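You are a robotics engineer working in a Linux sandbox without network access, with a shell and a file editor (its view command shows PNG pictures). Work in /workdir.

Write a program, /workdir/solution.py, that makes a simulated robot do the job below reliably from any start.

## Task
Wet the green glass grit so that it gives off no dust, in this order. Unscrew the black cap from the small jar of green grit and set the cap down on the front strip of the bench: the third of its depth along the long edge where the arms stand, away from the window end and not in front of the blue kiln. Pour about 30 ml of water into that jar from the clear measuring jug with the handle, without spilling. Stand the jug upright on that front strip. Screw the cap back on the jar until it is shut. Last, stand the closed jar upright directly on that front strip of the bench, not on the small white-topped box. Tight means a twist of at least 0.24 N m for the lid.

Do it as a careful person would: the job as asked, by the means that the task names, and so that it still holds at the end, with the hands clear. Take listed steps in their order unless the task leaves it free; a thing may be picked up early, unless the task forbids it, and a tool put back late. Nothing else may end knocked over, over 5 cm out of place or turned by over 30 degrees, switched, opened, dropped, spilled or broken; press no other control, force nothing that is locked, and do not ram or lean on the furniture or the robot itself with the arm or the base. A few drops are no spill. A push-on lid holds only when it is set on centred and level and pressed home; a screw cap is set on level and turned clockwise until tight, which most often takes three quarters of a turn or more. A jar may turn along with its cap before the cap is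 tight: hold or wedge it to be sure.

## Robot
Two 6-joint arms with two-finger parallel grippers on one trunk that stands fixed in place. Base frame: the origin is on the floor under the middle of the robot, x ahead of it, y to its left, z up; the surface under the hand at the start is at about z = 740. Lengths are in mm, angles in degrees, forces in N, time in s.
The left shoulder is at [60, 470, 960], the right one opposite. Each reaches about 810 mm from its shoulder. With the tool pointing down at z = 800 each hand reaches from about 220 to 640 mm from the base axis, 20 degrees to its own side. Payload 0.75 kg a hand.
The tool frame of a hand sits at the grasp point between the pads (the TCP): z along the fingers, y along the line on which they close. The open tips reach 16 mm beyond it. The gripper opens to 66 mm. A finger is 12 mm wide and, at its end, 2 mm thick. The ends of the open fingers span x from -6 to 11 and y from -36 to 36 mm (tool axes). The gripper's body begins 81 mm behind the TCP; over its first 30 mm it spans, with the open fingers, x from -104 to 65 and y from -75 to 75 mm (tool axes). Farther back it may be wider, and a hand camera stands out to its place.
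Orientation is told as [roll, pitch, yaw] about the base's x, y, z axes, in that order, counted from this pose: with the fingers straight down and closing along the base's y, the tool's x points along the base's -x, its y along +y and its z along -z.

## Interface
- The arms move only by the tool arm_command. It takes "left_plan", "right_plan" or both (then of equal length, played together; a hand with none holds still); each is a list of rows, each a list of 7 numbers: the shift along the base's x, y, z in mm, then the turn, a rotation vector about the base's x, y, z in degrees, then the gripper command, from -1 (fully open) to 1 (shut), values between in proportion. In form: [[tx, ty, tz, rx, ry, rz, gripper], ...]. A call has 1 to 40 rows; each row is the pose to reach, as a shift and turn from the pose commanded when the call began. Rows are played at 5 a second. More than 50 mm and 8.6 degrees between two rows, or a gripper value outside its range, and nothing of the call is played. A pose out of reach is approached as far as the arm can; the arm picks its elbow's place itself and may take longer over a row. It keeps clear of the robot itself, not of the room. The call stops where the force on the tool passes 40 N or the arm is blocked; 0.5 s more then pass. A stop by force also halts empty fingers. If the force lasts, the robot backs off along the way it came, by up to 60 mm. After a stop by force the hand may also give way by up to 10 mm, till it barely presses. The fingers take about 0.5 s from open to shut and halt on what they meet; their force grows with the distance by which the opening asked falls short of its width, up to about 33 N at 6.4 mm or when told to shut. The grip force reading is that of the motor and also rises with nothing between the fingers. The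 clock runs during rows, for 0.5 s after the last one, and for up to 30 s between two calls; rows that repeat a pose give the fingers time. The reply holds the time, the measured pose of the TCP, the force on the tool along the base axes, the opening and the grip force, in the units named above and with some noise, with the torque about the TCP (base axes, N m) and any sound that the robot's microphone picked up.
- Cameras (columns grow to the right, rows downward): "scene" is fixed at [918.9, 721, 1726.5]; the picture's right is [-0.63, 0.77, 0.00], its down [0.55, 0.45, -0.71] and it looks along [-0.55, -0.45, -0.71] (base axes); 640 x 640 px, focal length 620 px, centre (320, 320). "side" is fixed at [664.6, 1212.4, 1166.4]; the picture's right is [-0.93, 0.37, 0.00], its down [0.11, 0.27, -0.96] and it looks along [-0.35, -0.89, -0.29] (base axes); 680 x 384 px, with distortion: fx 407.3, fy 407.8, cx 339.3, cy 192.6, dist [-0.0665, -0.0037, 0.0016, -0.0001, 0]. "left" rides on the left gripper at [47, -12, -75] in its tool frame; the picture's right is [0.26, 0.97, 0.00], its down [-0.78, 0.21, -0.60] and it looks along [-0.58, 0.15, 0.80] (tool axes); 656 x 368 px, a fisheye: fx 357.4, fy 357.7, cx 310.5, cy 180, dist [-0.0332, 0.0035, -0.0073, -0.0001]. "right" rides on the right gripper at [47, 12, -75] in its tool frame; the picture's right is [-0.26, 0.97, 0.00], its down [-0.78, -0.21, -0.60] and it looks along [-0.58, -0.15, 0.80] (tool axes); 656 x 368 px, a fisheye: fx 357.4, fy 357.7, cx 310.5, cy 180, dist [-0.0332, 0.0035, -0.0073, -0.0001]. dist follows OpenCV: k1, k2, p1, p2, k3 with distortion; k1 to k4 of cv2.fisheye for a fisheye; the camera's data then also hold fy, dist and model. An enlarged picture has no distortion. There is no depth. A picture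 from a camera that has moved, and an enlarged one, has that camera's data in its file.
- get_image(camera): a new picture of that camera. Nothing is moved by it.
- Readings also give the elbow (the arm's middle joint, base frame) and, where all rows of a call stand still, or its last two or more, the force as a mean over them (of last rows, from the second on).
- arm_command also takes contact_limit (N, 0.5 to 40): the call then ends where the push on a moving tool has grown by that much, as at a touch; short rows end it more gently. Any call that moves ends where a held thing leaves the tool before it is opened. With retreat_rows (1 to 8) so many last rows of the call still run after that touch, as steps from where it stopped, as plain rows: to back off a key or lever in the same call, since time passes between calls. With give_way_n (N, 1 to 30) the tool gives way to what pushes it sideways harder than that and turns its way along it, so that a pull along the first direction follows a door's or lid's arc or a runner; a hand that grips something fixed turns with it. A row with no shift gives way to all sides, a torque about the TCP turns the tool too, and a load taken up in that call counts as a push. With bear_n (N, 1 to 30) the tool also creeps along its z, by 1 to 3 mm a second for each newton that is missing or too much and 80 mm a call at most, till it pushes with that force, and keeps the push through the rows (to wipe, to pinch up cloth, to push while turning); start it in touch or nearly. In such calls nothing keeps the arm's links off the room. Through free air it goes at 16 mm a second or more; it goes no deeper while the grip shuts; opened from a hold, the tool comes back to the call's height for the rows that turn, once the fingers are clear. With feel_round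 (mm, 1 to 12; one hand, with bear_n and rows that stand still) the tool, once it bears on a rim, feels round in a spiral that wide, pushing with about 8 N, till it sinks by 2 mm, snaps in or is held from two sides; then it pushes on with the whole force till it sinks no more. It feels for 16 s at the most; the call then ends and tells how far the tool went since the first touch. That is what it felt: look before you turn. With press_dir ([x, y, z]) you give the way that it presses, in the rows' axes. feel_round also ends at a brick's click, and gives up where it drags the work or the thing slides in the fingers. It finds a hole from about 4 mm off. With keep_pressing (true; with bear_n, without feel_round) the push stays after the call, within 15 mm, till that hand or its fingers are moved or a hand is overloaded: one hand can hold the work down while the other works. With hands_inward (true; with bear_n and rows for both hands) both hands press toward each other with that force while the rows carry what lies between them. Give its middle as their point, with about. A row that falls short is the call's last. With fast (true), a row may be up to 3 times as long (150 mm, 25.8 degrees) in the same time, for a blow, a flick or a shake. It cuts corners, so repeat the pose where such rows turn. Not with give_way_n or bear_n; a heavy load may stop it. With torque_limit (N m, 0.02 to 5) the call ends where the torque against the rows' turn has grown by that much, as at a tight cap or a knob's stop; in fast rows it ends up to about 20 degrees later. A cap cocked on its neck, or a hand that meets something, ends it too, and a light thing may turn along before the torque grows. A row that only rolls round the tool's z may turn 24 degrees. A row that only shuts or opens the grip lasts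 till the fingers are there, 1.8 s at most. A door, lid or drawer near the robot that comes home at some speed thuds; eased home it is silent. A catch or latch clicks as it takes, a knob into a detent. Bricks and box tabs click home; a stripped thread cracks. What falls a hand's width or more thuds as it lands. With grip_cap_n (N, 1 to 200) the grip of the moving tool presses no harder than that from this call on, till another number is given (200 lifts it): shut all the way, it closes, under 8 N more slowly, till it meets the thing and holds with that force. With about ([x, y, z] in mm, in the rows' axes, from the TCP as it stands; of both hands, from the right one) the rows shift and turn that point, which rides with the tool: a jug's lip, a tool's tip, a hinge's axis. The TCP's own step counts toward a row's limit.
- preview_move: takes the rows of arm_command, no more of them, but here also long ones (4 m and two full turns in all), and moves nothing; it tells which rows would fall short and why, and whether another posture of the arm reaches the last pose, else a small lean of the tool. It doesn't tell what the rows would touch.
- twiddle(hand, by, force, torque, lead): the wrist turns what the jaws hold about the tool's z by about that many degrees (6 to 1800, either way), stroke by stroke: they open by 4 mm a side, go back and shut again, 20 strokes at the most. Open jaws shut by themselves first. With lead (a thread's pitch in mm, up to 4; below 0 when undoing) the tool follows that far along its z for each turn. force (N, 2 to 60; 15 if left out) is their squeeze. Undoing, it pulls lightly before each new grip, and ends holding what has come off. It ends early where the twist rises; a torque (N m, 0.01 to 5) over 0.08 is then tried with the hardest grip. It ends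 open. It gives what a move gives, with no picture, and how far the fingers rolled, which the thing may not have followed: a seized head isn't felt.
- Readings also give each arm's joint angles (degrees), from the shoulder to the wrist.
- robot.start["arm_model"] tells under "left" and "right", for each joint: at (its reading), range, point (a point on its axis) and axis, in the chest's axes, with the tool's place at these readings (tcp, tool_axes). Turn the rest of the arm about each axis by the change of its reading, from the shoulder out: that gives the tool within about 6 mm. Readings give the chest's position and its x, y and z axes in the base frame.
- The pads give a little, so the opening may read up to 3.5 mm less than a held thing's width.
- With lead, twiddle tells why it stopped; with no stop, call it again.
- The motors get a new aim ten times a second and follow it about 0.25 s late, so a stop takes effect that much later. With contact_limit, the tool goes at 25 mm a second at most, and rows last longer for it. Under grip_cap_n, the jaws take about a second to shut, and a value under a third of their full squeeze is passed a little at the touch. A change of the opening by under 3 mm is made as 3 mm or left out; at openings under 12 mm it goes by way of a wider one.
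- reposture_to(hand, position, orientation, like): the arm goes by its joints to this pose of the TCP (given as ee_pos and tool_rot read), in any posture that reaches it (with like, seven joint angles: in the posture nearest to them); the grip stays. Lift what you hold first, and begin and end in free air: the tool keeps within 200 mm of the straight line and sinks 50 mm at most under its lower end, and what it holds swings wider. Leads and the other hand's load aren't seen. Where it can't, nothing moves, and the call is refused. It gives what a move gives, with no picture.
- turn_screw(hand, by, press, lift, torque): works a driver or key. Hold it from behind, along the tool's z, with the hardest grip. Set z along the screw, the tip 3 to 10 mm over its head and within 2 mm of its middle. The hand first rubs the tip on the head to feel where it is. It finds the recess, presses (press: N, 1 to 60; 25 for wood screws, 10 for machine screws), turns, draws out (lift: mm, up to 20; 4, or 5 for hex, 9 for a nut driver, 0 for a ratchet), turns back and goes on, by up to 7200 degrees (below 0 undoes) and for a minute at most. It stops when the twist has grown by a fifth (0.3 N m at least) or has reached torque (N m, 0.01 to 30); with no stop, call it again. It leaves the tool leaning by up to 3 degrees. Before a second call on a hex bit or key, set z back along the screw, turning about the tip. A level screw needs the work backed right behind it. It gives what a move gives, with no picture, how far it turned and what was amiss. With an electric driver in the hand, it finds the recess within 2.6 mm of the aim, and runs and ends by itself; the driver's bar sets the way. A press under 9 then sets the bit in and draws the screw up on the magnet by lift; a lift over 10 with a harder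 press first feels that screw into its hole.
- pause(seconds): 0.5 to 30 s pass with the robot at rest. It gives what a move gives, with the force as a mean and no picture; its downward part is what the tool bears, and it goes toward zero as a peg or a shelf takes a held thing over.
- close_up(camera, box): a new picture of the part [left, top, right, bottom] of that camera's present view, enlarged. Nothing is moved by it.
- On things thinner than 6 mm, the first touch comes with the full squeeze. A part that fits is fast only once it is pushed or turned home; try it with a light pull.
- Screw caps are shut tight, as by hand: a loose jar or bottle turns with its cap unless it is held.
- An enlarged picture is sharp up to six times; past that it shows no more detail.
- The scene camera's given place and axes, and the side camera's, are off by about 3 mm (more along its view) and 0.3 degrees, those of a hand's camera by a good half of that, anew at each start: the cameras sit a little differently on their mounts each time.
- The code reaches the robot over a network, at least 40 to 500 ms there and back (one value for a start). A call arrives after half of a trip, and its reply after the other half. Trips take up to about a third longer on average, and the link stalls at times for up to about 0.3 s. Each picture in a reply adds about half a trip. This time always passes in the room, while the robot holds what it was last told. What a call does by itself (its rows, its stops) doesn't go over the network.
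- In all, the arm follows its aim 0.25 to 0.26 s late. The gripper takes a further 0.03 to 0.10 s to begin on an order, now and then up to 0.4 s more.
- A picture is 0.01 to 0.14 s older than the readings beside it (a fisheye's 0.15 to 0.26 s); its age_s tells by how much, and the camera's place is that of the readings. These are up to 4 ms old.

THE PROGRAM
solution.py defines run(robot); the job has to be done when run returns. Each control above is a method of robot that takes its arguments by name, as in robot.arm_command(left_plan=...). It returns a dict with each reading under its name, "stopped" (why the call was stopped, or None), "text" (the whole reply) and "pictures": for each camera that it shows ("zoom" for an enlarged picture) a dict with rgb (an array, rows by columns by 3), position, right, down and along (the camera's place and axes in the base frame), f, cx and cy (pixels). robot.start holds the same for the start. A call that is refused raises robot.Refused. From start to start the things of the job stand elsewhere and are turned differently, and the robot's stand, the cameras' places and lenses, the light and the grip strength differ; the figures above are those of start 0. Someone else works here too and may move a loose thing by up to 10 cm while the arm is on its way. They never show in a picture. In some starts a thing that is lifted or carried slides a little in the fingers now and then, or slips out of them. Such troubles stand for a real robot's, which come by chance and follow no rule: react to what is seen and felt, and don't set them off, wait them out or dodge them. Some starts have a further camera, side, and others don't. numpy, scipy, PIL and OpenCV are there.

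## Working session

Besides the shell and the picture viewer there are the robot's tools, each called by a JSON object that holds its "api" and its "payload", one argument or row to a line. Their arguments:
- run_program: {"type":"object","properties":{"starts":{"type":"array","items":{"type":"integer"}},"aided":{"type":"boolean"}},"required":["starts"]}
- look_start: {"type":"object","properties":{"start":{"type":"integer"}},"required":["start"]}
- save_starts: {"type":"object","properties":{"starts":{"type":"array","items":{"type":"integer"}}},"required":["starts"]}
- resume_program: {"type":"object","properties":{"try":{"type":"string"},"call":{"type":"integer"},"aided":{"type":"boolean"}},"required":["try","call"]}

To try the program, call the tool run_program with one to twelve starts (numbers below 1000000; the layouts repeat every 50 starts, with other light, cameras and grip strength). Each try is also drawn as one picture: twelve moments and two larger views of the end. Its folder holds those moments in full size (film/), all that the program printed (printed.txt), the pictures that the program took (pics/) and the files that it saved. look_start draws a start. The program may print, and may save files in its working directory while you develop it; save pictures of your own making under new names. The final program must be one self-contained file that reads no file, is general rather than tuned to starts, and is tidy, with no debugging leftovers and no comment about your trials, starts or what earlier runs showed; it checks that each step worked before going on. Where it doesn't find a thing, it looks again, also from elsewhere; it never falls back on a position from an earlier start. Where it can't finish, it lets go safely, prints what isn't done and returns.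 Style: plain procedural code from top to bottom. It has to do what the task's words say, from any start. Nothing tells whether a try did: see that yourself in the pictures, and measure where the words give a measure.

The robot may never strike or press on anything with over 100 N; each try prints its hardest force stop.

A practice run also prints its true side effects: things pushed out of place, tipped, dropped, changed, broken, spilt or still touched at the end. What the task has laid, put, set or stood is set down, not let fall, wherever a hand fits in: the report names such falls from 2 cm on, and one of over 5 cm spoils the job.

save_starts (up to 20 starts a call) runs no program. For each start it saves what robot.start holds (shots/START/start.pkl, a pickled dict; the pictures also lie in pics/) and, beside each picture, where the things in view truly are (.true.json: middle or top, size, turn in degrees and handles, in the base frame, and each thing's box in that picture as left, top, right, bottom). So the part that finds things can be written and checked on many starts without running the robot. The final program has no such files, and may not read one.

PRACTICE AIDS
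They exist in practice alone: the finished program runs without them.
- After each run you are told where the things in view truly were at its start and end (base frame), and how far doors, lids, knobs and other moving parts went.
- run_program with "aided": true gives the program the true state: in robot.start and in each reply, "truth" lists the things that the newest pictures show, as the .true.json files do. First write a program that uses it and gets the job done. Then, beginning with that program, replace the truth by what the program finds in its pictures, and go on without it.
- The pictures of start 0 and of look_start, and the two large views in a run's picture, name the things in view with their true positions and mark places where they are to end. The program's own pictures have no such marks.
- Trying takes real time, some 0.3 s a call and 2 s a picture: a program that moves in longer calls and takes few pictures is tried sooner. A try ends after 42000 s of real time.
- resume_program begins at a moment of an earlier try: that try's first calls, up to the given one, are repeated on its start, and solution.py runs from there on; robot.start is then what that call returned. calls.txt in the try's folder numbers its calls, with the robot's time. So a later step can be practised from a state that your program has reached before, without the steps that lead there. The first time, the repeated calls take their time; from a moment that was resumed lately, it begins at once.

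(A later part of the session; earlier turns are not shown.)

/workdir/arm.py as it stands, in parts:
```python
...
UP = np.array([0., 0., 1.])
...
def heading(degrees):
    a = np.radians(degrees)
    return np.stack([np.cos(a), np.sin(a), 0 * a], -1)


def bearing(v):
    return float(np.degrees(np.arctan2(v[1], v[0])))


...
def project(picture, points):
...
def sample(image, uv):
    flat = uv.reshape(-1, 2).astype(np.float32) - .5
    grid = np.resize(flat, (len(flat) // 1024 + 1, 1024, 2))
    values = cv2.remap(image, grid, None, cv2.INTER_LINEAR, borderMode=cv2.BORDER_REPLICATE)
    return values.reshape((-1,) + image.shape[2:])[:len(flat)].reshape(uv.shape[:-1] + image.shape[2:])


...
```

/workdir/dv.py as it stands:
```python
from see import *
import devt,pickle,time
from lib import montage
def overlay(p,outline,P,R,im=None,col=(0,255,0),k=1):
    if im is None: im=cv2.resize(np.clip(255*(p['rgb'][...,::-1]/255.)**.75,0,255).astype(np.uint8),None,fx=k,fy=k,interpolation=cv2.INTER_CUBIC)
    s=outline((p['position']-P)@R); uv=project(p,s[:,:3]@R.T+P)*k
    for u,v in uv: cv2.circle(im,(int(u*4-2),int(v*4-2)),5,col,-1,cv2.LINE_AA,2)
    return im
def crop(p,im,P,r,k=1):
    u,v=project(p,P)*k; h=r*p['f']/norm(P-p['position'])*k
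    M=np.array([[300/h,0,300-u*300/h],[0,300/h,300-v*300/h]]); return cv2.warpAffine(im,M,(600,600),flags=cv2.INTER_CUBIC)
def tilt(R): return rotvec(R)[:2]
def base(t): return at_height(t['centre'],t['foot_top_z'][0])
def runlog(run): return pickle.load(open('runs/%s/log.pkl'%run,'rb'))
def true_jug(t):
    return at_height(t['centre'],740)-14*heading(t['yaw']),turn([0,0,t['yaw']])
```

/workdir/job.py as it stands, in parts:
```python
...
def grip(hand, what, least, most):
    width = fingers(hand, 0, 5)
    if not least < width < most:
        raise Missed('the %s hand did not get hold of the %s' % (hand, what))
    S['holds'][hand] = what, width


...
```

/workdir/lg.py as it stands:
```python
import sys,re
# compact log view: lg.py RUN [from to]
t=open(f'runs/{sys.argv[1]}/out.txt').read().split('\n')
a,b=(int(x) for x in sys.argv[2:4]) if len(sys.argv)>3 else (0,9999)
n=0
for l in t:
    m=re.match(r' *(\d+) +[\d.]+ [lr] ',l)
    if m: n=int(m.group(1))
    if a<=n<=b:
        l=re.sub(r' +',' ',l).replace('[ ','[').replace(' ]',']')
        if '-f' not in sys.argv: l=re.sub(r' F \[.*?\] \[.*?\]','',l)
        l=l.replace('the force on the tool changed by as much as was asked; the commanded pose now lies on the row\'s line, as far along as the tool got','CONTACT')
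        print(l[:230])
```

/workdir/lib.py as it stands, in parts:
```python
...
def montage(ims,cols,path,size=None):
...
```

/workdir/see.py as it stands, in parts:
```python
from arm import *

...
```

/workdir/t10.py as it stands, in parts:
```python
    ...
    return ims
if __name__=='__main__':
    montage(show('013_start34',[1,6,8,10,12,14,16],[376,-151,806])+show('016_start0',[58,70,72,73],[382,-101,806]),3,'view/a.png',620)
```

View /workdir/view/a.png

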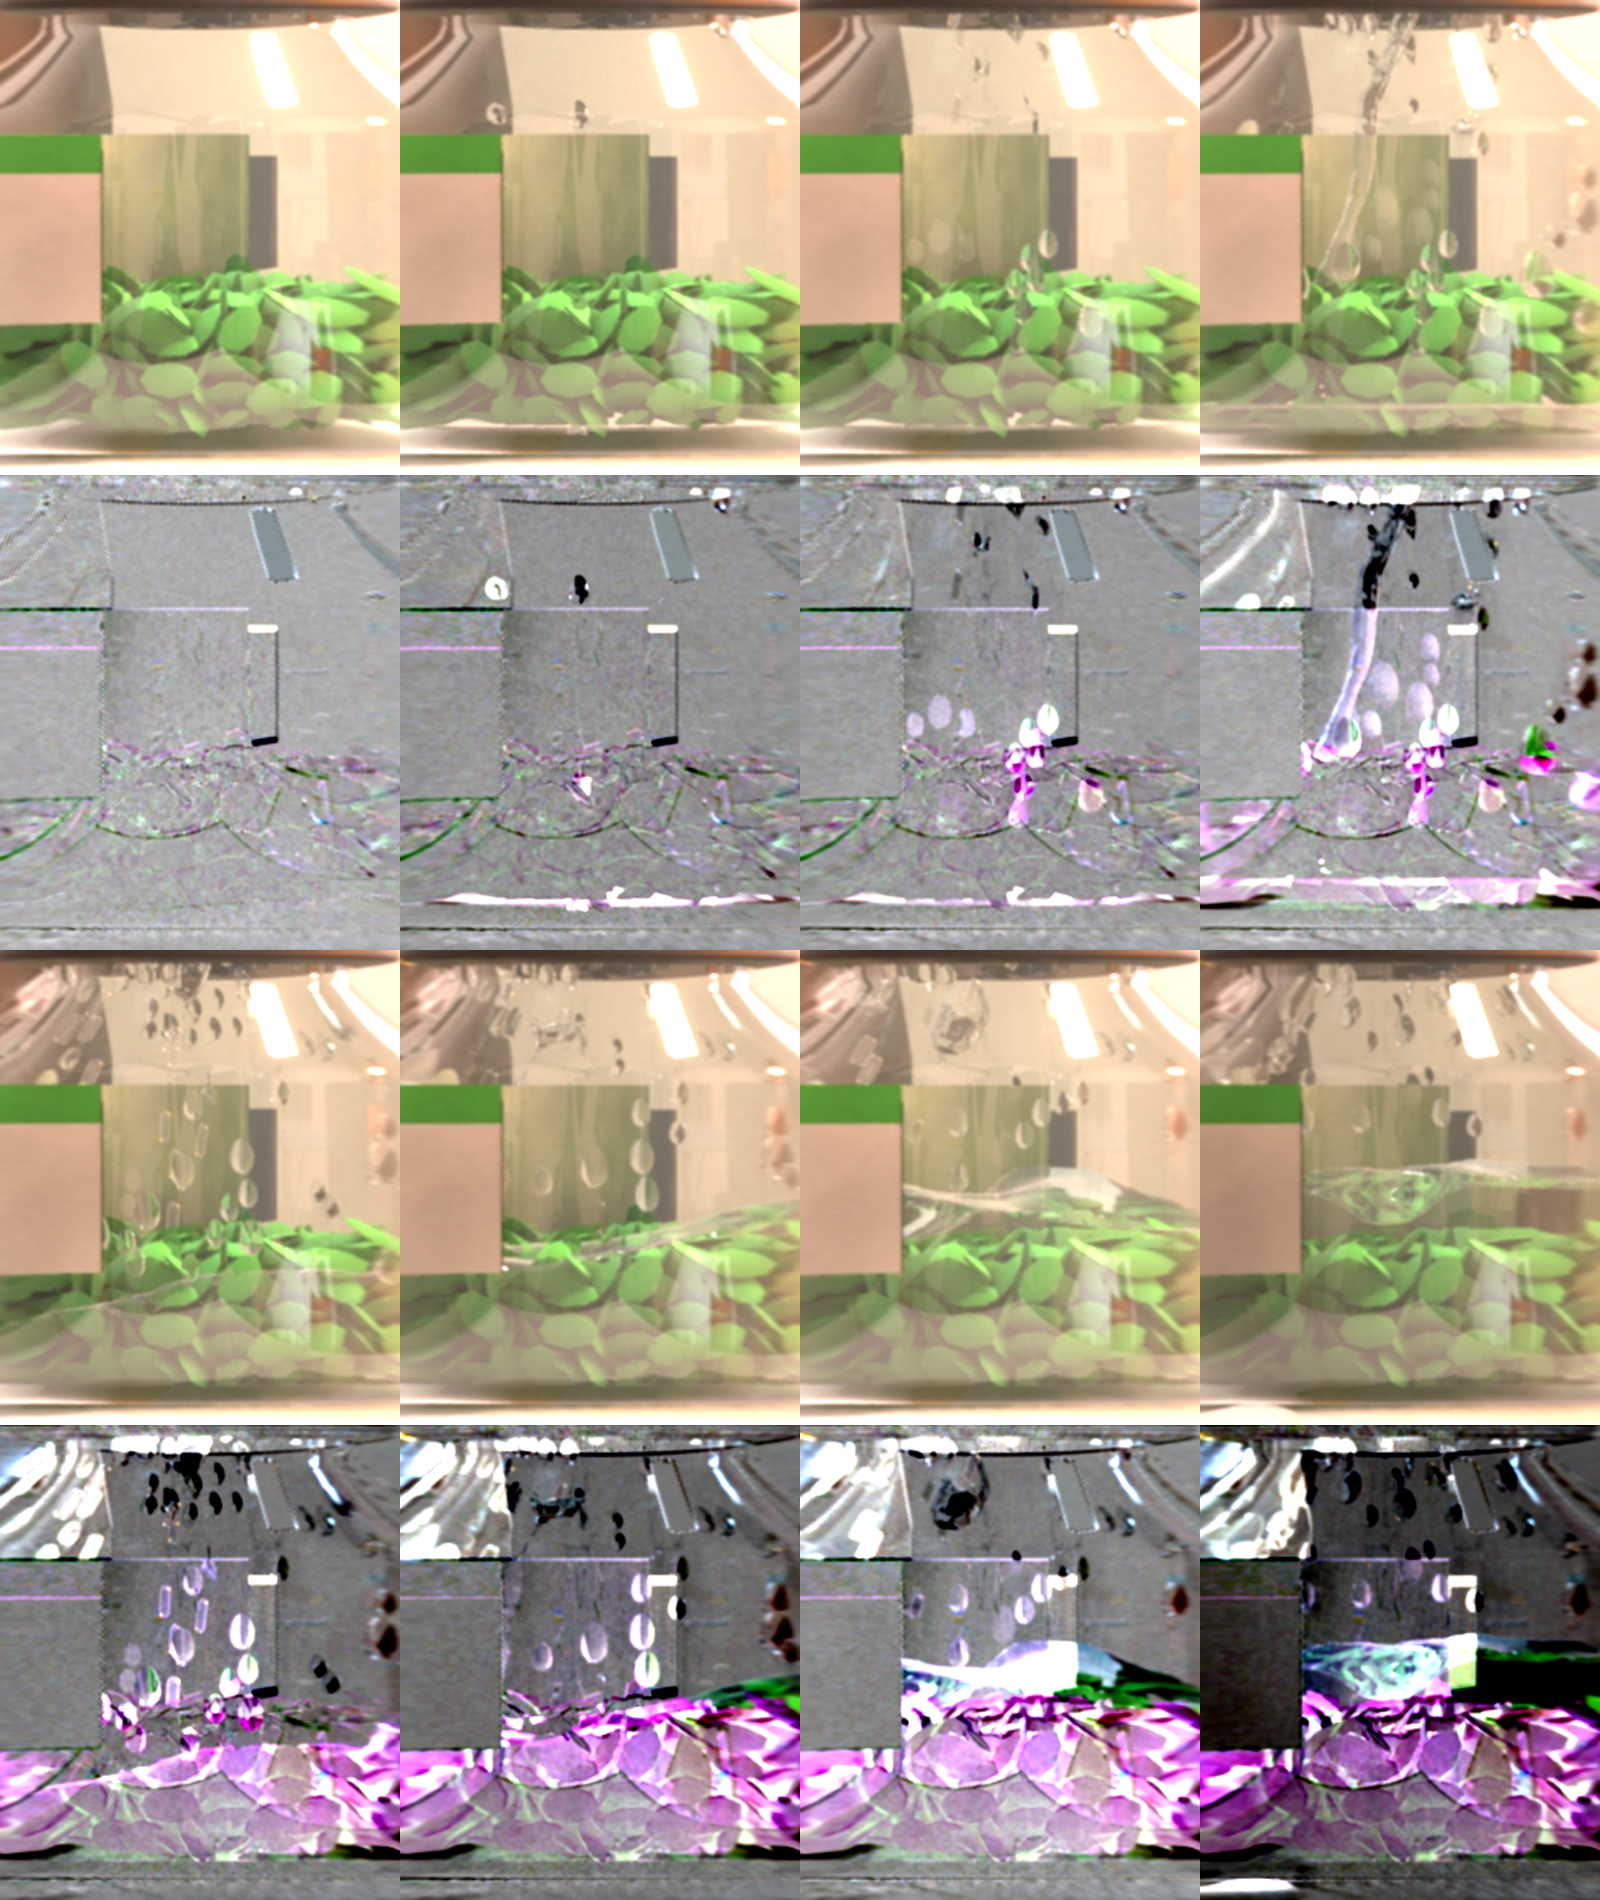

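```bash
cd /workdir && python3 lg.py 024_start0 -f | cut -c1-250 | tail -70; python3 lg.py 025_start1 169 173 -f; python3 lg.py 025_start1 37 41 -f
```

```text
224 253.2 r centre<body [380.3 -102.1 899.3] q [49.3 30.4 77.1 -1.2 73.5 -144.6] F [-5.1, -4.6, -5.9] [0.24, -0.32, -0.02] o 42.3
 centred [0.1 0.2 76.6]
225 255.6 r body<dev [380.4 -102.4 897.3] q [49.4 30.6 77.2 -1.4 73.3 -144.6] F [-3.2, -4.6, -0.7] [0.33, -0.18, -0.02] o 42.3
 true lid [383, -101, 885, -150, 1]
 CAP by reading [0.2 -0.1 74.6] by left [0.9 -0.5 74.] 0.71 0.72 [383.0, -101.0, 885.0] 1 [382.0, -101.0, 843.0]
227 258.2 r move<shift [379.7 -103.1 915.8] q [49.4 30. 74.6 -1.3 77.5 -144.4] F [2.2, 3.4, -3.2] [0.04, -0.18, -0.02] o 42.3
 true lid [382, -102, 904, -150, 2]
228 260.5 r move<body [381.7 -101.1 904.] q [49.3 29.9 77. -1.2 73.3 -144.8] F [-2.9, -4.4, -2.9] [0.23, -0.37, -0.03] o 42.3
 true lid [384, -100, 892, -150, 1]
 CAP by reading [1.7 1.4 81.4] by left [2. 1.2 80.8] 0.7 0.67 [384.0, -100.0, 892.0] 1 [382.0, -101.0, 843.0]
230 262.0 r centre<body [380.1 -102.1 903.8] q [49.3 29.9 77.1 -1.1 73.7 -144.8] F [-5.4, -6.4, -3.5] [0.24, -0.36, -0.01] o 42.3
 centred [0.3 0.1 80.6]
231 264.4 r body<dev [378.9 -102.9 893.4] q [49.4 31.1 77.1 -1.2 73.6 -144.6] F [-4.0, -6.3, -2.5] [0.42, -0.2, 0.02] o 42.3
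 true lid [382, -102, 881, -149, 2]
 CAP by reading [-1.2 -1. 70.2] by left [-0.7 0.5 70.3] 0.69 0.67 [382.0, -102.0, 881.0] 2 [382.0, -101.0, 843.0]
CHECKPOINT seated 232
233 266.0 r body<dev [378.8 -102.8 893.5] q [49.4 31.1 77.1 -1.2 73.7 -144.6] F [-3.4, -5.0, -0.8] [0.36, -0.24, 0.03] o 42.3
234 271.3 r roll<body [374.3 -103.1 898.2] q [49.4 31.3 75.8 -0.9 75.4 -45.2] F [-4.1, -2.9, 0.1] [0.24, -0.31, 0.09] o 42.3
 true jar [376, -105, 844, -91, 1] lid [376, -107, 886, 111, 2]
 CAP by reading [-7.4 -5. 75.] by left [-6.1 -5.8 76.1] 0.33 0.16 [376.0, -107.0, 886.0] 2 [376.0, -105.0, 844.0]
236 276.9 r roll<body [378.8 -103. 894.8] q [48.3 31.7 75.9 0.1 75.1 53.9] F [-0.2, -5.5, -0.8] [-0.02, -0.15, 0.12] o 42.3
 true lid [376, -104, 883, 11, 1]
 CAP by reading [-6.7 -2.6 71.7] by left [-8.8 -1. 69.1] 0.69 0.2 [376.0, -104.0, 883.0] 1 [376.0, -105.0, 844.0]
238 282.5 r roll<body [382.3 -102.1 890.7] q [48.7 31.4 77.2 -0.5 73.2 154.2] F [11.4, 9.5, 2.6] [-0.13, -0.04, 0.08] o 42.3
 true jar [382, -101, 843, -91, 2] lid [382, -100, 879, -89, 2]
 CAP by reading [-0.1 1.4 67.5] by left [2.2 2.4 66.] 0.31 0.55 [382.0, -100.0, 879.0] 2 [382.0, -101.0, 843.0]
240 284.2 r fingers<body [379.9 -101.7 889.5] q [48.9 31.4 77.5 -0.4 73.1 154.3] F [8.7, 8.2, 0.7] [-0.42, 0.16, 0.08] o 58.4
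241 289.3 r roll<body [374.6 -103.2 898.3] q [49. 31.6 75.3 -0.3 76. -14.1] F [-10.4, -13.6, -1.1] [0.35, -0.17, -0.05] o 58.4
 true lid [380, -101, 879, -90, 1]
242 291.1 r roll<body [375.9 -103.8 897.] q [49.3 31.8 75.3 -1.1 75.9 -44.6] F [4.4, 3.9, 4.8] [-0.24, 0.35, -0.06] o 58.4
244 293.1 r fingers<body [377. -104.1 897.] q [49.2 31.8 75.3 -1.1 75.7 -44.9] F [-3.2, -4.4, 1.3] [0.14, -0.33, 0.0] o 42.3
 true jar [379, -102, 843, -92, 3]
245 298.4 r roll<body [374.5 -97.7 895.6] q [48.9 31.6 75.9 0.6 74.7 53.6] F [7.9, 10.4, 2.8] [0.06, -0.01, 0.11] o 42.3
 true lid [379, -101, 878, 171, 3]
 CAP by reading [-11. 2.9 72.5] by left [-8.4 5.5 72.8] 0.62 0.18 [379.0, -101.0, 878.0] 3 [379.0, -102.0, 843.0]
247 304.8 r roll<body [380.3 -99.4 894.1] q [49. 30.9 77.4 -0.4 72.8 150.6] F [0.8, 0.8, 0.8] [-0.11, 0.21, -0.27] o 42.3
 >> ['stopped in row 22 (right hand): the torque grew by the amount asked; the commanded pose is now the measured one']
 true jar [377, -103, 843, -94, 2] lid [378, -104, 877, 74, 2]
 CAP by reading [-2.2 4.3 70.9] by left [-2.8 3.1 68.4] 0.57 0.45 [378.0, -104.0, 877.0] 2 [377.0, -103.0, 843.0]
CHECKPOINT shut 248
249 306.4 r body<dev [380.3 -99.4 894.1] q [49. 30.9 77.4 -0.4 72.8 150.6] F [0.7, 0.1, 0.1] [-0.03, 0.25, -0.26] o 42.3
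[-0.03, 0.25, -0.26]
250 307.9 r roll<body [380.1 -99.3 894.1] q [49.1 30.9 77.4 -0.7 72.8 151.1] F [0.8, 1.1, 0.7] [-0.02, 0.17, 0.03] o 42.3
 >> ['stopped in row 5 (right hand): the torque grew by the amount asked; the commanded pose is now the measured one']
251 309.1 r body<dev [380.1 -99.3 894.1] q [49.1 30.9 77.4 -0.7 72.8 151.1] F [1.8, 1.0, 1.2] [-0.02, 0.22, -0.02] o 42.3
[-0.02, 0.22, -0.02]
252 310.4 r roll<body [380.1 -99.2 894.] q [49.2 30.9 77.5 -0.8 72.7 151.2] F [1.9, 1.1, 0.8] [-0.02, 0.24, 0.01] o 42.3
 >> ['stopped in row 4 (right hand): the torque grew by the amount asked; the commanded pose is now the measured one']
253 311.6 r body<dev [380.1 -99.2 894.] q [49.2 30.9 77.5 -0.8 72.7 151.2] F [1.2, 1.1, 1.2] [-0.02, 0.22, 0.0] o 42.3
254 313.0 r fingers<body [379.8 -98.9 894.] q [49.2 30.8 77.5 -0.7 72.7 151.2] F [4.1, 4.5, 2.1] [-0.37, 0.19, 0.01] o 58.4
256 315.2 r fingers<body [379.9 -98.9 893.9] q [49.1 30.8 77.5 -0.6 72.6 151.1] F [5.1, 5.8, 1.7] [-0.47, 0.16, -0.04] o 42.3
258 317.2 l fingers<let_go_jar [374.2 -103. 844.6] q [64.7 46.1 87.6 32.4 -22.9 154.1] F [-0.4, -0.2, -0.7] [-0.2, -0.22, 0.14] o 66.1
259 319.5 l move<shift [333.4 -53.6 880.] q [67. 33.3 105.2 32.7 -27.9 156.1] F [5.7, -10.0, -2.9] [0.24, 0.26, -0.18] o 66.1
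260 321.9 l move<shift [321.9 -40.3 1013.5] q [67.9 15. 104.1 71.5 -15.6 114.6] F [1.5, -3.9, -2.9] [0.02, -0.15, 0.15] o 66.1
262 324.4 r move<shift [380. -99. 925.3] q [49.2 29.9 72.8 -0.8 79.4 151.2] F [4.5, 5.3, -3.2] [0.16, 0.01, 0.02] o 42.3
 true jar [376, -104, 875, -94, 2] lid [377, -104, 908, 74, 2]
265 328.5 r move<body [389.7 -263.7 932.8] q [32.2 9.4 103. -1.1 67.6 146.1] F [2.4, 2.0, -2.9] [-0.05, -0.1, 0.03] o 42.3
 true jar [386, -267, 881, -106, 1] lid [386, -268, 915, 62, 1]
267 331.6 r move<set_down [388. -268.9 844.] q [31.5 17. 111.4 -0.7 51.3 145.5] F [0.7, -0.5, 0.2] [-0.13, 0.31, -0.05] o 42.3
 true jar [384, -272, 793, -107, 1] lid [384, -272, 826, 62, 1]
268 333.9 r move<set_down [388.2 -265.6 828.] q [31.9 19.4 111.5 -0.8 49.3 145.8] F [0.5, 0.8, -0.1] [0.16, -0.42, 0.07] o 42.3
 >> ["stopped in row 7 (right hand): CONTACT"]
 true jar [384, -269, 777, -106, 1] lid [384, -270, 810, 62, 1]
269 335.2 r move<set_down [388.2 -265.6 827.9] q [32. 19.4 111.5 -0.9 49.3 145.5] F [-3.2, -1.6, -0.4] [0.06, -0.49, 0.03] o 42.3
 >> ["stopped in row 3 (right hand): CONTACT"]
270 336.6 r move<set_down [388.4 -265.3 828.] q [32. 19.4 111.5 -0.8 49.2 145.5] F [-2.5, -2.9, -1.9] [0.2, -0.47, 0.07] o 42.3
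 >> ["stopped in row 3 (right hand): CONTACT"]
272 338.6 r fingers<body [388.4 -265.3 828.] q [31.9 19.4 111.5 -0.8 49.2 145.4] F [0.1, 1.6, -1.5] [0.01, -0.18, 0.04] o 66.1
273 340.8 r move<shift [389.3 -264.6 924.8] q [32.1 10.1 103.8 -1.2 66.5 146.2] F [1.0, -0.4, -3.1] [0.23, -0.12, -0.01] o 66.1

169 271.8 r seat_cap<shut_jar [436.3 -153.4 895.7] q [41.1 30.6 77.9 -0.3 72. -138.1] F [-3.4, -3.7, 1.8] [0.1, -0.02, 0.02] o 42.6
 true lid [427, -152, 879, -133, 0]
 gap [-0.1 -0. 67.8] guess [-1.2 0.1 68.] [432.1 -156.9 806.5] 0.66 0.62
171 278.8 r roll<screw_down [435.2 -157.1 894.1] q [41.2 30.8 77.8 -0.5 72. -12.4] F [-2.1, -0.2, -1.1] [-0.03, -0.18, -0.08] o 42.6
 >> ['stopped in row 28 (right hand): the torque grew by the amount asked; the commanded pose is now the measured one']
 true jar [427, -152, 843, -90, 1] lid [427, -152, 878, 101, 1]
172 280.4 r roll<screw_down [435. -157.2 894.2] q [41.2 30.8 77.8 -0.5 72.1 -11.8] F [-5.4, -4.7, -2.2] [0.3, -0.02, 0.16] o 42.3
 >> ['stopped in row 4 (right hand): the torque grew by the amount asked; the commanded pose is now the measured one']
CHECKPOINT tight 172
 gap [-0.3 0.5 61.7] guess [0. 0. 65.5] [431.7 -157.6 806.1] 0.65 0.65
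 37 67.2 r fingers<grip [433.2 -157.1 890.9] q [40.8 30.3 79.1 -0.2 70.1 161.3] F [-2.7, -2.0, 0.5] [0.32, -0.25, -0.08] o 42.3
 38 69.8 r roll<unscrew [433.5 -157.6 891.] q [40.8 30.3 79.1 -0.2 70.1 146.7] F [2.9, 3.1, 0.4] [-0.09, 0.39, -0.39] o 42.3
 true lid [430, -151, 877, -76, 0]
 39 75.1 r roll<unscrew [434.9 -156.7 892.6] q [40.8 30.2 79. 0.2 70.4 -25.7] F [3.4, 4.4, -5.5] [0.22, 0.09, -0.14] o 42.3
 true jar [428, -153, 844, -91, 1] lid [428, -153, 879, 96, 1]
 40 79.8 r roll<unscrew [434.1 -157.2 894.3] q [40.7 30. 78.9 -0.2 70.6 -158.9] F [-1.1, -0.2, -1.6] [0.21, -0.19, -0.01] o 42.3
 true jar [430, -151, 844, -91, 3] lid [431, -153, 881, -131, 0]
 41 82.2 r move<shift [433. -158.9 902.8] q [40.7 29.5 78.1 -0.3 72.5 -158.9] F [4.4, 3.6, -1.2] [-0.19, 0.33, -0.01] o 42.3
 true lid [430, -155, 889, -131, 1]
 gap [-0.5 -1.9 76.4] guess [-0.2 -1.7 76.4] [434.9 -158. 808.5] 0.77 0.73
```

```bash
cd /workdir && for r in 017 018 019 020 021 022 023; do echo == $r; python3 lg.py ${r}_start0 -f | grep -E "roll|turn|true|cap |twid|torque" | cut -c1-220 | tail -16; done; python3 lg.py 016_start0 | grep -n "lid" | head -12
```

```text
== 017
 true jar [384, -101, 843, -90, 0] lid [387, -100, 887, -125, 0] jug [434, 177, 812, 57, 0] box [380, -100, 773, -90, 0]
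 true jar [381, -101, 841, -91, 0] lid [383, -100, 880, -124, 9]
left_wrist_torque: [0.0, 0.07, -0.11]
right_wrist_torque: [-0.15, 0.2, -0.05]
right joints allow a turn about the tool's z of: [340.0, 0.0]
 true lid [381, -102, 881, 158, 10]
 true jar [380, -102, 842, -91, 3] lid [379, -105, 881, 77, 10]
 true jar [379, -102, 842, -91, 1] lid [378, -103, 880, -3, 7]
 true lid [380, -101, 880, -83, 5]
== 018
 true jar [381, -101, 842, -91, 0] lid [366, -108, 875, -172, 55] jug [434, 177, 812, 57, 0] box [381, -100, 773, -90, 0]
 >> ['heard: thud', 'fingers rolled: 27.0', 'strokes: 1', 'stopped: the grip shut on nothing']
 true jar [401, -91, 845, -89, 11] lid [-64, -163, 68, 1, 90]
left_wrist_torque: [-0.13, -0.23, 0.1]
right_wrist_torque: [-0.36, 0.16, 0.07]
fingers rolled: 27.0
 >> ['fingers rolled: 0.0', 'strokes: 0', 'stopped: the jaws are shut, and hold nothing']
== 019
== 020
 true lid [418, -109, 927, -170, 0]
 cap by reading [2.3 -0.4 78.6]
 cap by left [-10.6 7.1 82.8] 0.16
 true lid [418, -107, 918, -170, 1]
 cap by reading [2.8 1.5 69.]
 cap by left [1. -0.5 60.6] 0.28 {'name': 'lid', 'centre': [418.0, -107.0, 918.0], 'size': [44.0, 44.0, 13.0], 'yaw': -170.0, 'tilt': 1, 'foot_top_z': [912.0, 925.0]}
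 true lid [418, -108, 925, -170, 0]
 true lid [415, -109, 925, -170, 0]
 true lid [416, -112, 926, -170, 1]
 cap by reading [0.3 -2. 77.1]
 true lid [416, -110, 927, -170, 1]
 cap by left [-0.5 -2.7 74.9] 0.07
 true lid [415, -111, 921, -170, 1]
 cap by reading [-0.4 -2.2 71.6]
 cap by left [-0.6 -2.4 75.4] 0.06 {'name': 'lid', 'centre': [415.0, -111.0, 921.0], 'size': [44.0, 44.0, 13.0], 'yaw': -170.0, 'tilt': 1, 'foot_top_z': [914.0, 928.0]}
 true lid [415, -111, 929, -170, 1]
== 021
 true jar [384, -101, 843, -90, 0] lid [386, -99, 900, -125, 0] jug [434, 177, 812, 57, 0] box [380, -100, 773, -90, 0]
 true lid [360, -116, 899, -130, 0]
cap [2.3 -0.5 19.] [-3.4 -0.9 0.] 0.6688428278085591
== 022
 true lid [386, -102, 886, -149, 1]
 true jar [384, -101, 843, -90, 0] lid [386, -102, 893, -149, 1]
 true lid [385, -102, 889, -149, 1]
 true lid [382, -101, 889, -149, 1]
 true lid [384, -101, 885, -149, 1]
 true lid [384, -102, 892, -149, 1]
 true lid [384, -100, 882, -149, 5]
 true lid [383, -100, 889, -149, 5]
 true lid [385, -101, 889, -149, 5]
 true lid [385, -103, 889, -149, 5]
 true jar [383, -99, 842, -90, 0] lid [384, -101, 885, -148, 1]
 true lid [383, -103, 892, -148, 1]
 true lid [385, -101, 893, -149, 1]
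 true lid [387, -101, 894, -149, 1]
 true lid [388, -101, 885, -148, 4]
 true lid [387, -102, 893, -148, 4]
== 023
 true jar [384, -101, 843, -90, 0] lid [386, -99, 899, -125, 0] jug [434, 177, 812, 57, 0] box [380, -100, 773, -90, 0]
cap [2.5 -0.8 19.1] [-1.9 -0.6 0.] 0.6213048972774109
 true lid [385, -102, 896, -150, 1]
 true lid [384, -101, 890, -150, 0]
 true jar [382, -102, 843, -90, 0] lid [382, -101, 879, -149, 1]
216 246.5 r turn_about<body [380.8 -98. 890.5] q [49.2 33. 74.4 -0.5 74.6 -65.6] F [-12.4, -13.8, -0.8] [0.58, -0.62, 0.08] o 42.3
 true lid [383, -101, 879, 131, 1]
218 250.9 r turn_about<body [384.2 -99.7 890.] q [47.7 32.3 75.8 1.1 72.8 12.2] F [1.4, 2.3, -4.4] [0.12, -0.4, 0.11] o 42.3
 true jar [382, -102, 843, -91, 2] lid [383, -103, 878, 51, 2]
220 255.4 r turn_about<body [384.1 -105.7 889.1] q [47.6 28.7 82.1 0.5 66.8 92.4] F [14.0, 12.8, 1.7] [-0.67, 0.87, 0.1] o 42.3
 true jar [382, -102, 844, -92, 4] lid [382, -104, 877, -29, 4]
 stop=turn_about('right',P+Rt@cap,a,-a/90,5,torque_limit=.35,relax=False); tell()
 File "solution.py", line 8, in turn_about
 return follow(hand,through(hand,poses),**options)
1: true jar [380, -100, 842, -90, 0] lid [380, -100, 876, -90, 0] jug [354, 216, 812, -63, 0] box [380, -100, 773, -90, 0]
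44: true lid [381, -102, 876, -91, 0]
50: true lid [382, -101, 876, -76, 0]
52: true jar [379, -103, 843, -91, 1] lid [380, -103, 878, 97, 1]
54: true jar [382, -101, 843, -90, 1] lid [383, -101, 880, -130, 1]
56: true lid [383, -102, 887, -130, 2]
58: true lid [384, -104, 924, -130, 1]
60: true lid [393, -263, 920, -142, 1]
62: true lid [391, -264, 770, -142, 1]
65: true lid [390, -265, 748, -142, 2]
67: true lid [390, -265, 746, -142, 0]
163: true lid [389, -262, 747, -142, 0]
```

```bash
cd /workdir && ls runs/025_start1/film; python3 - <<'E'
from dv import *
L=runlog('025_start1')
a=cv2.imread('runs/025_start1/film/04_75s.png'); print(a.shape)
ims=[cv2.resize(np.clip(255*(L[i]['picture']['rgb'][...,::-1]/255.)**.6,0,255).astype(np.uint8),None,fx=1.45,fy=1.45) for i in (10,57,58)]
for i in (10,57,58): print(L[i]['picture']['position'],L[i]['picture']['along'],L[i]['poses']['right'][0])
a=cv2.resize(a,ims[0].shape[1::-1])
cv2.imwrite('view/a.png',np.vstack([np.hstack(ims[:2]),np.hstack([ims[2],a])]))
print(L[0]['now'].keys())
E
```

```text
00_0s.png
01_12s.png
02_38s.png
03_57s.png
04_75s.png
05_93s.png
06_121s.png
07_149s.png
08_174s.png
09_210s.png
10_262s.png
11_307s.png
(400, 640, 3)
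[ 407.82089916 -108.25219115  917.89438701] [ 0.24326852 -0.49505793 -0.83409348] [ 432.97152559 -158.86582356  902.77542618]
[ 406.5242312  -107.85190926  917.3199649 ] [ 0.23620026 -0.49942018 -0.83346533] [ 436.30348484 -153.38967314  895.69506643]
[ 406.8138256  -107.72998974  916.6640661 ] [ 0.22317406 -0.50847378 -0.83157045] [ 434.95494178 -157.21931231  894.2471173 ]
dict_keys(['stopped', 'text', 't', 'left_ee_pos', 'left_tool_rot', 'left_wrist_force', 'left_wrist_torque', 'left_opening', 'left_grip_force', 'left_joint angles', 'left_elbow', 'right_ee_pos', 'right_tool_rot', 'right_wrist_force', 'right_wrist_torque', 'right_opening', 'right_grip_force', 'right_joint angles', 'right_elbow', 'chest position', 'chest axes', 'arm_model'])
```

View /workdir/view/a.png

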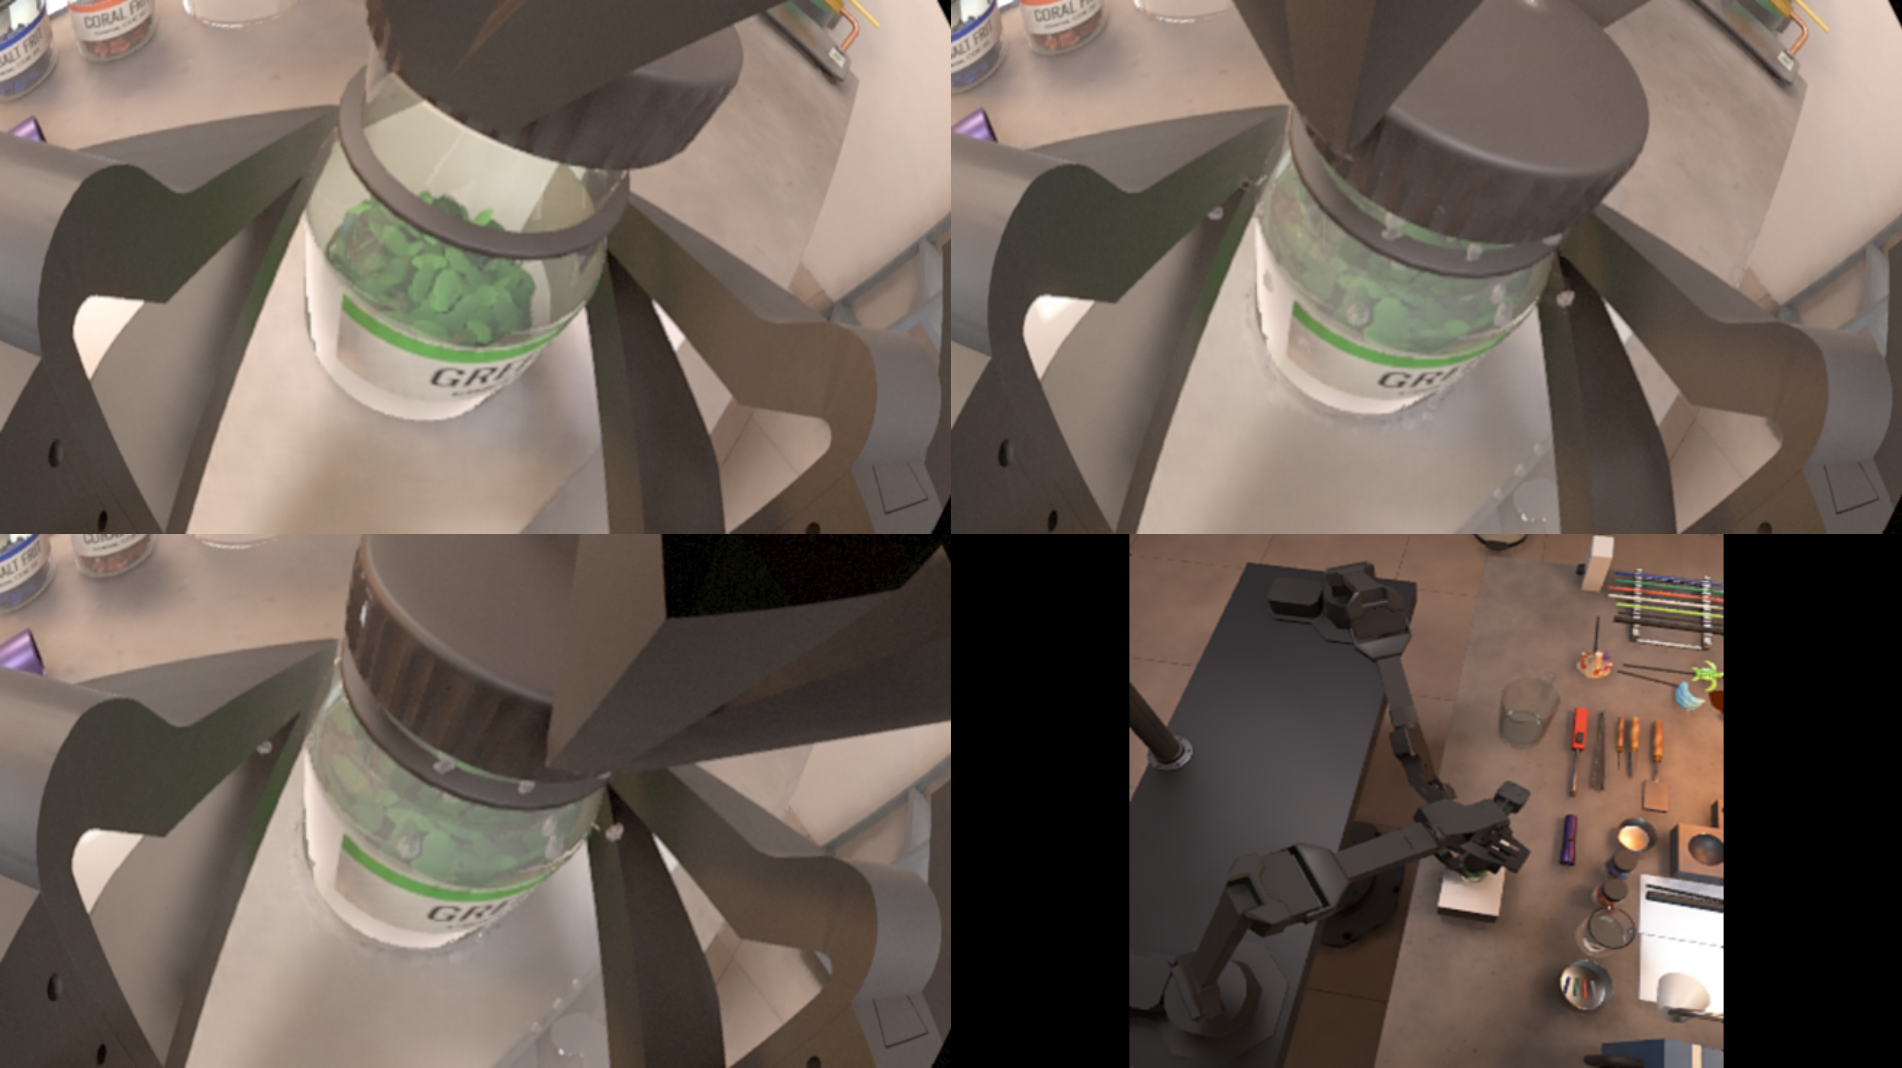

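```bash
cd /workdir
cat >> see.py <<'E'


def across(picture, point, change):
    """The part of a point's shift that the picture can tell, which is that across the line of sight."""
    sight = point - picture['position']
    return change - sight * (change @ sight) / (sight @ sight)


def greenness(picture, foot):
    """How green the jar's near wall looks, unrolled into rows at the heights WALL."""
    points = foot + 23.5 * heading(bearing(picture['position'] - foot) + np.arange(-50, 50, .5)) + WALL[:, None, None] * UP
    colour = np.log(cv2.GaussianBlur(picture['rgb'].astype(np.float32), (0, 0), 1.2) + 8)
    return sample(colour, project(picture, points)) @ np.float32([-1, 2, -1])


def water_line(before, now, least):
    """The height up to which the grit has paled, as it does under water, since the level was at its least."""
    green = before - np.percentile(before, 10)
    paled = np.clip((before - now) / np.maximum(green, .15), -.16, .16) - .08
    votes = np.cumsum(np.clip(green, 0, .4) * paled * (WALL > least)[:, None], 0)
    slopes = [np.round(np.linspace(-k, k, votes.shape[1])).astype(int) for k in range(-20, 21, 4)]
    rows = np.arange(len(WALL))[:, None]
    score = np.max([np.take_along_axis(votes, np.clip(rows + s, 0, len(WALL) - 1), 0).sum(1) for s in slopes], 0)
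    return max(WALL[score.argmax()], least)
E
sed -i 's/^from arm import \*$/from arm import *\n\nWALL = np.arange(2, 32, .2)/' see.py
cat > t14.py <<'E'
from dv import *
import sys
def panel(before,now,least,txt=''):
    green = before - np.percentile(before, 10)
    paled = (before - now) / np.maximum(green, .15)
    lv=water_line(before,now,least)
    im=cv2.applyColorMap(np.clip(128+400*paled,0,255).astype(np.uint8),cv2.COLORMAP_JET)
    im=(im*np.clip(green/.4,0.15,1)[...,None]).astype(np.uint8)
    k=int(np.argmin(abs(WALL-lv))); im[k,::4]=255
    im=np.ascontiguousarray(im[::-1]); cv2.putText(im,'%s %.1f'%(txt,lv),(2,12),0,.4,(255,255,255),1)
    return im,lv
if __name__=='__main__':
    L=runlog('025_start1')
    jar=np.array([431.9,-154.4,806.6])
    ref=greenness(L[22]['picture'],jar); ims=[]
    print(np.percentile(ref,[1,10,30,50,70,90,99]))
    for i in range(26,38):
        now=greenness(L[i]['picture'],jar); im,lv=panel(ref,now,4,str(i)); ims.append(im)
        print(i,round(lv,1),round(np.corrcoef(ref.ravel(),now.ravel())[0,1],2))
    montage(ims,4,'view/a.png',450)
E
python3 t14.py
```

```text
[-0.05272156  0.0110657   0.15890918  0.28447247  0.56039591  0.9372493
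  1.1415982 ]
26 4 0.99
27 4 1.0
28 4 1.0
29 4 1.0
30 4 1.0
31 4.8 0.99
32 5.0 0.97
33 7.6 0.94
34 17.0 0.93
35 31.8 0.9
36 26.4 0.89
37 24.8 0.87
```

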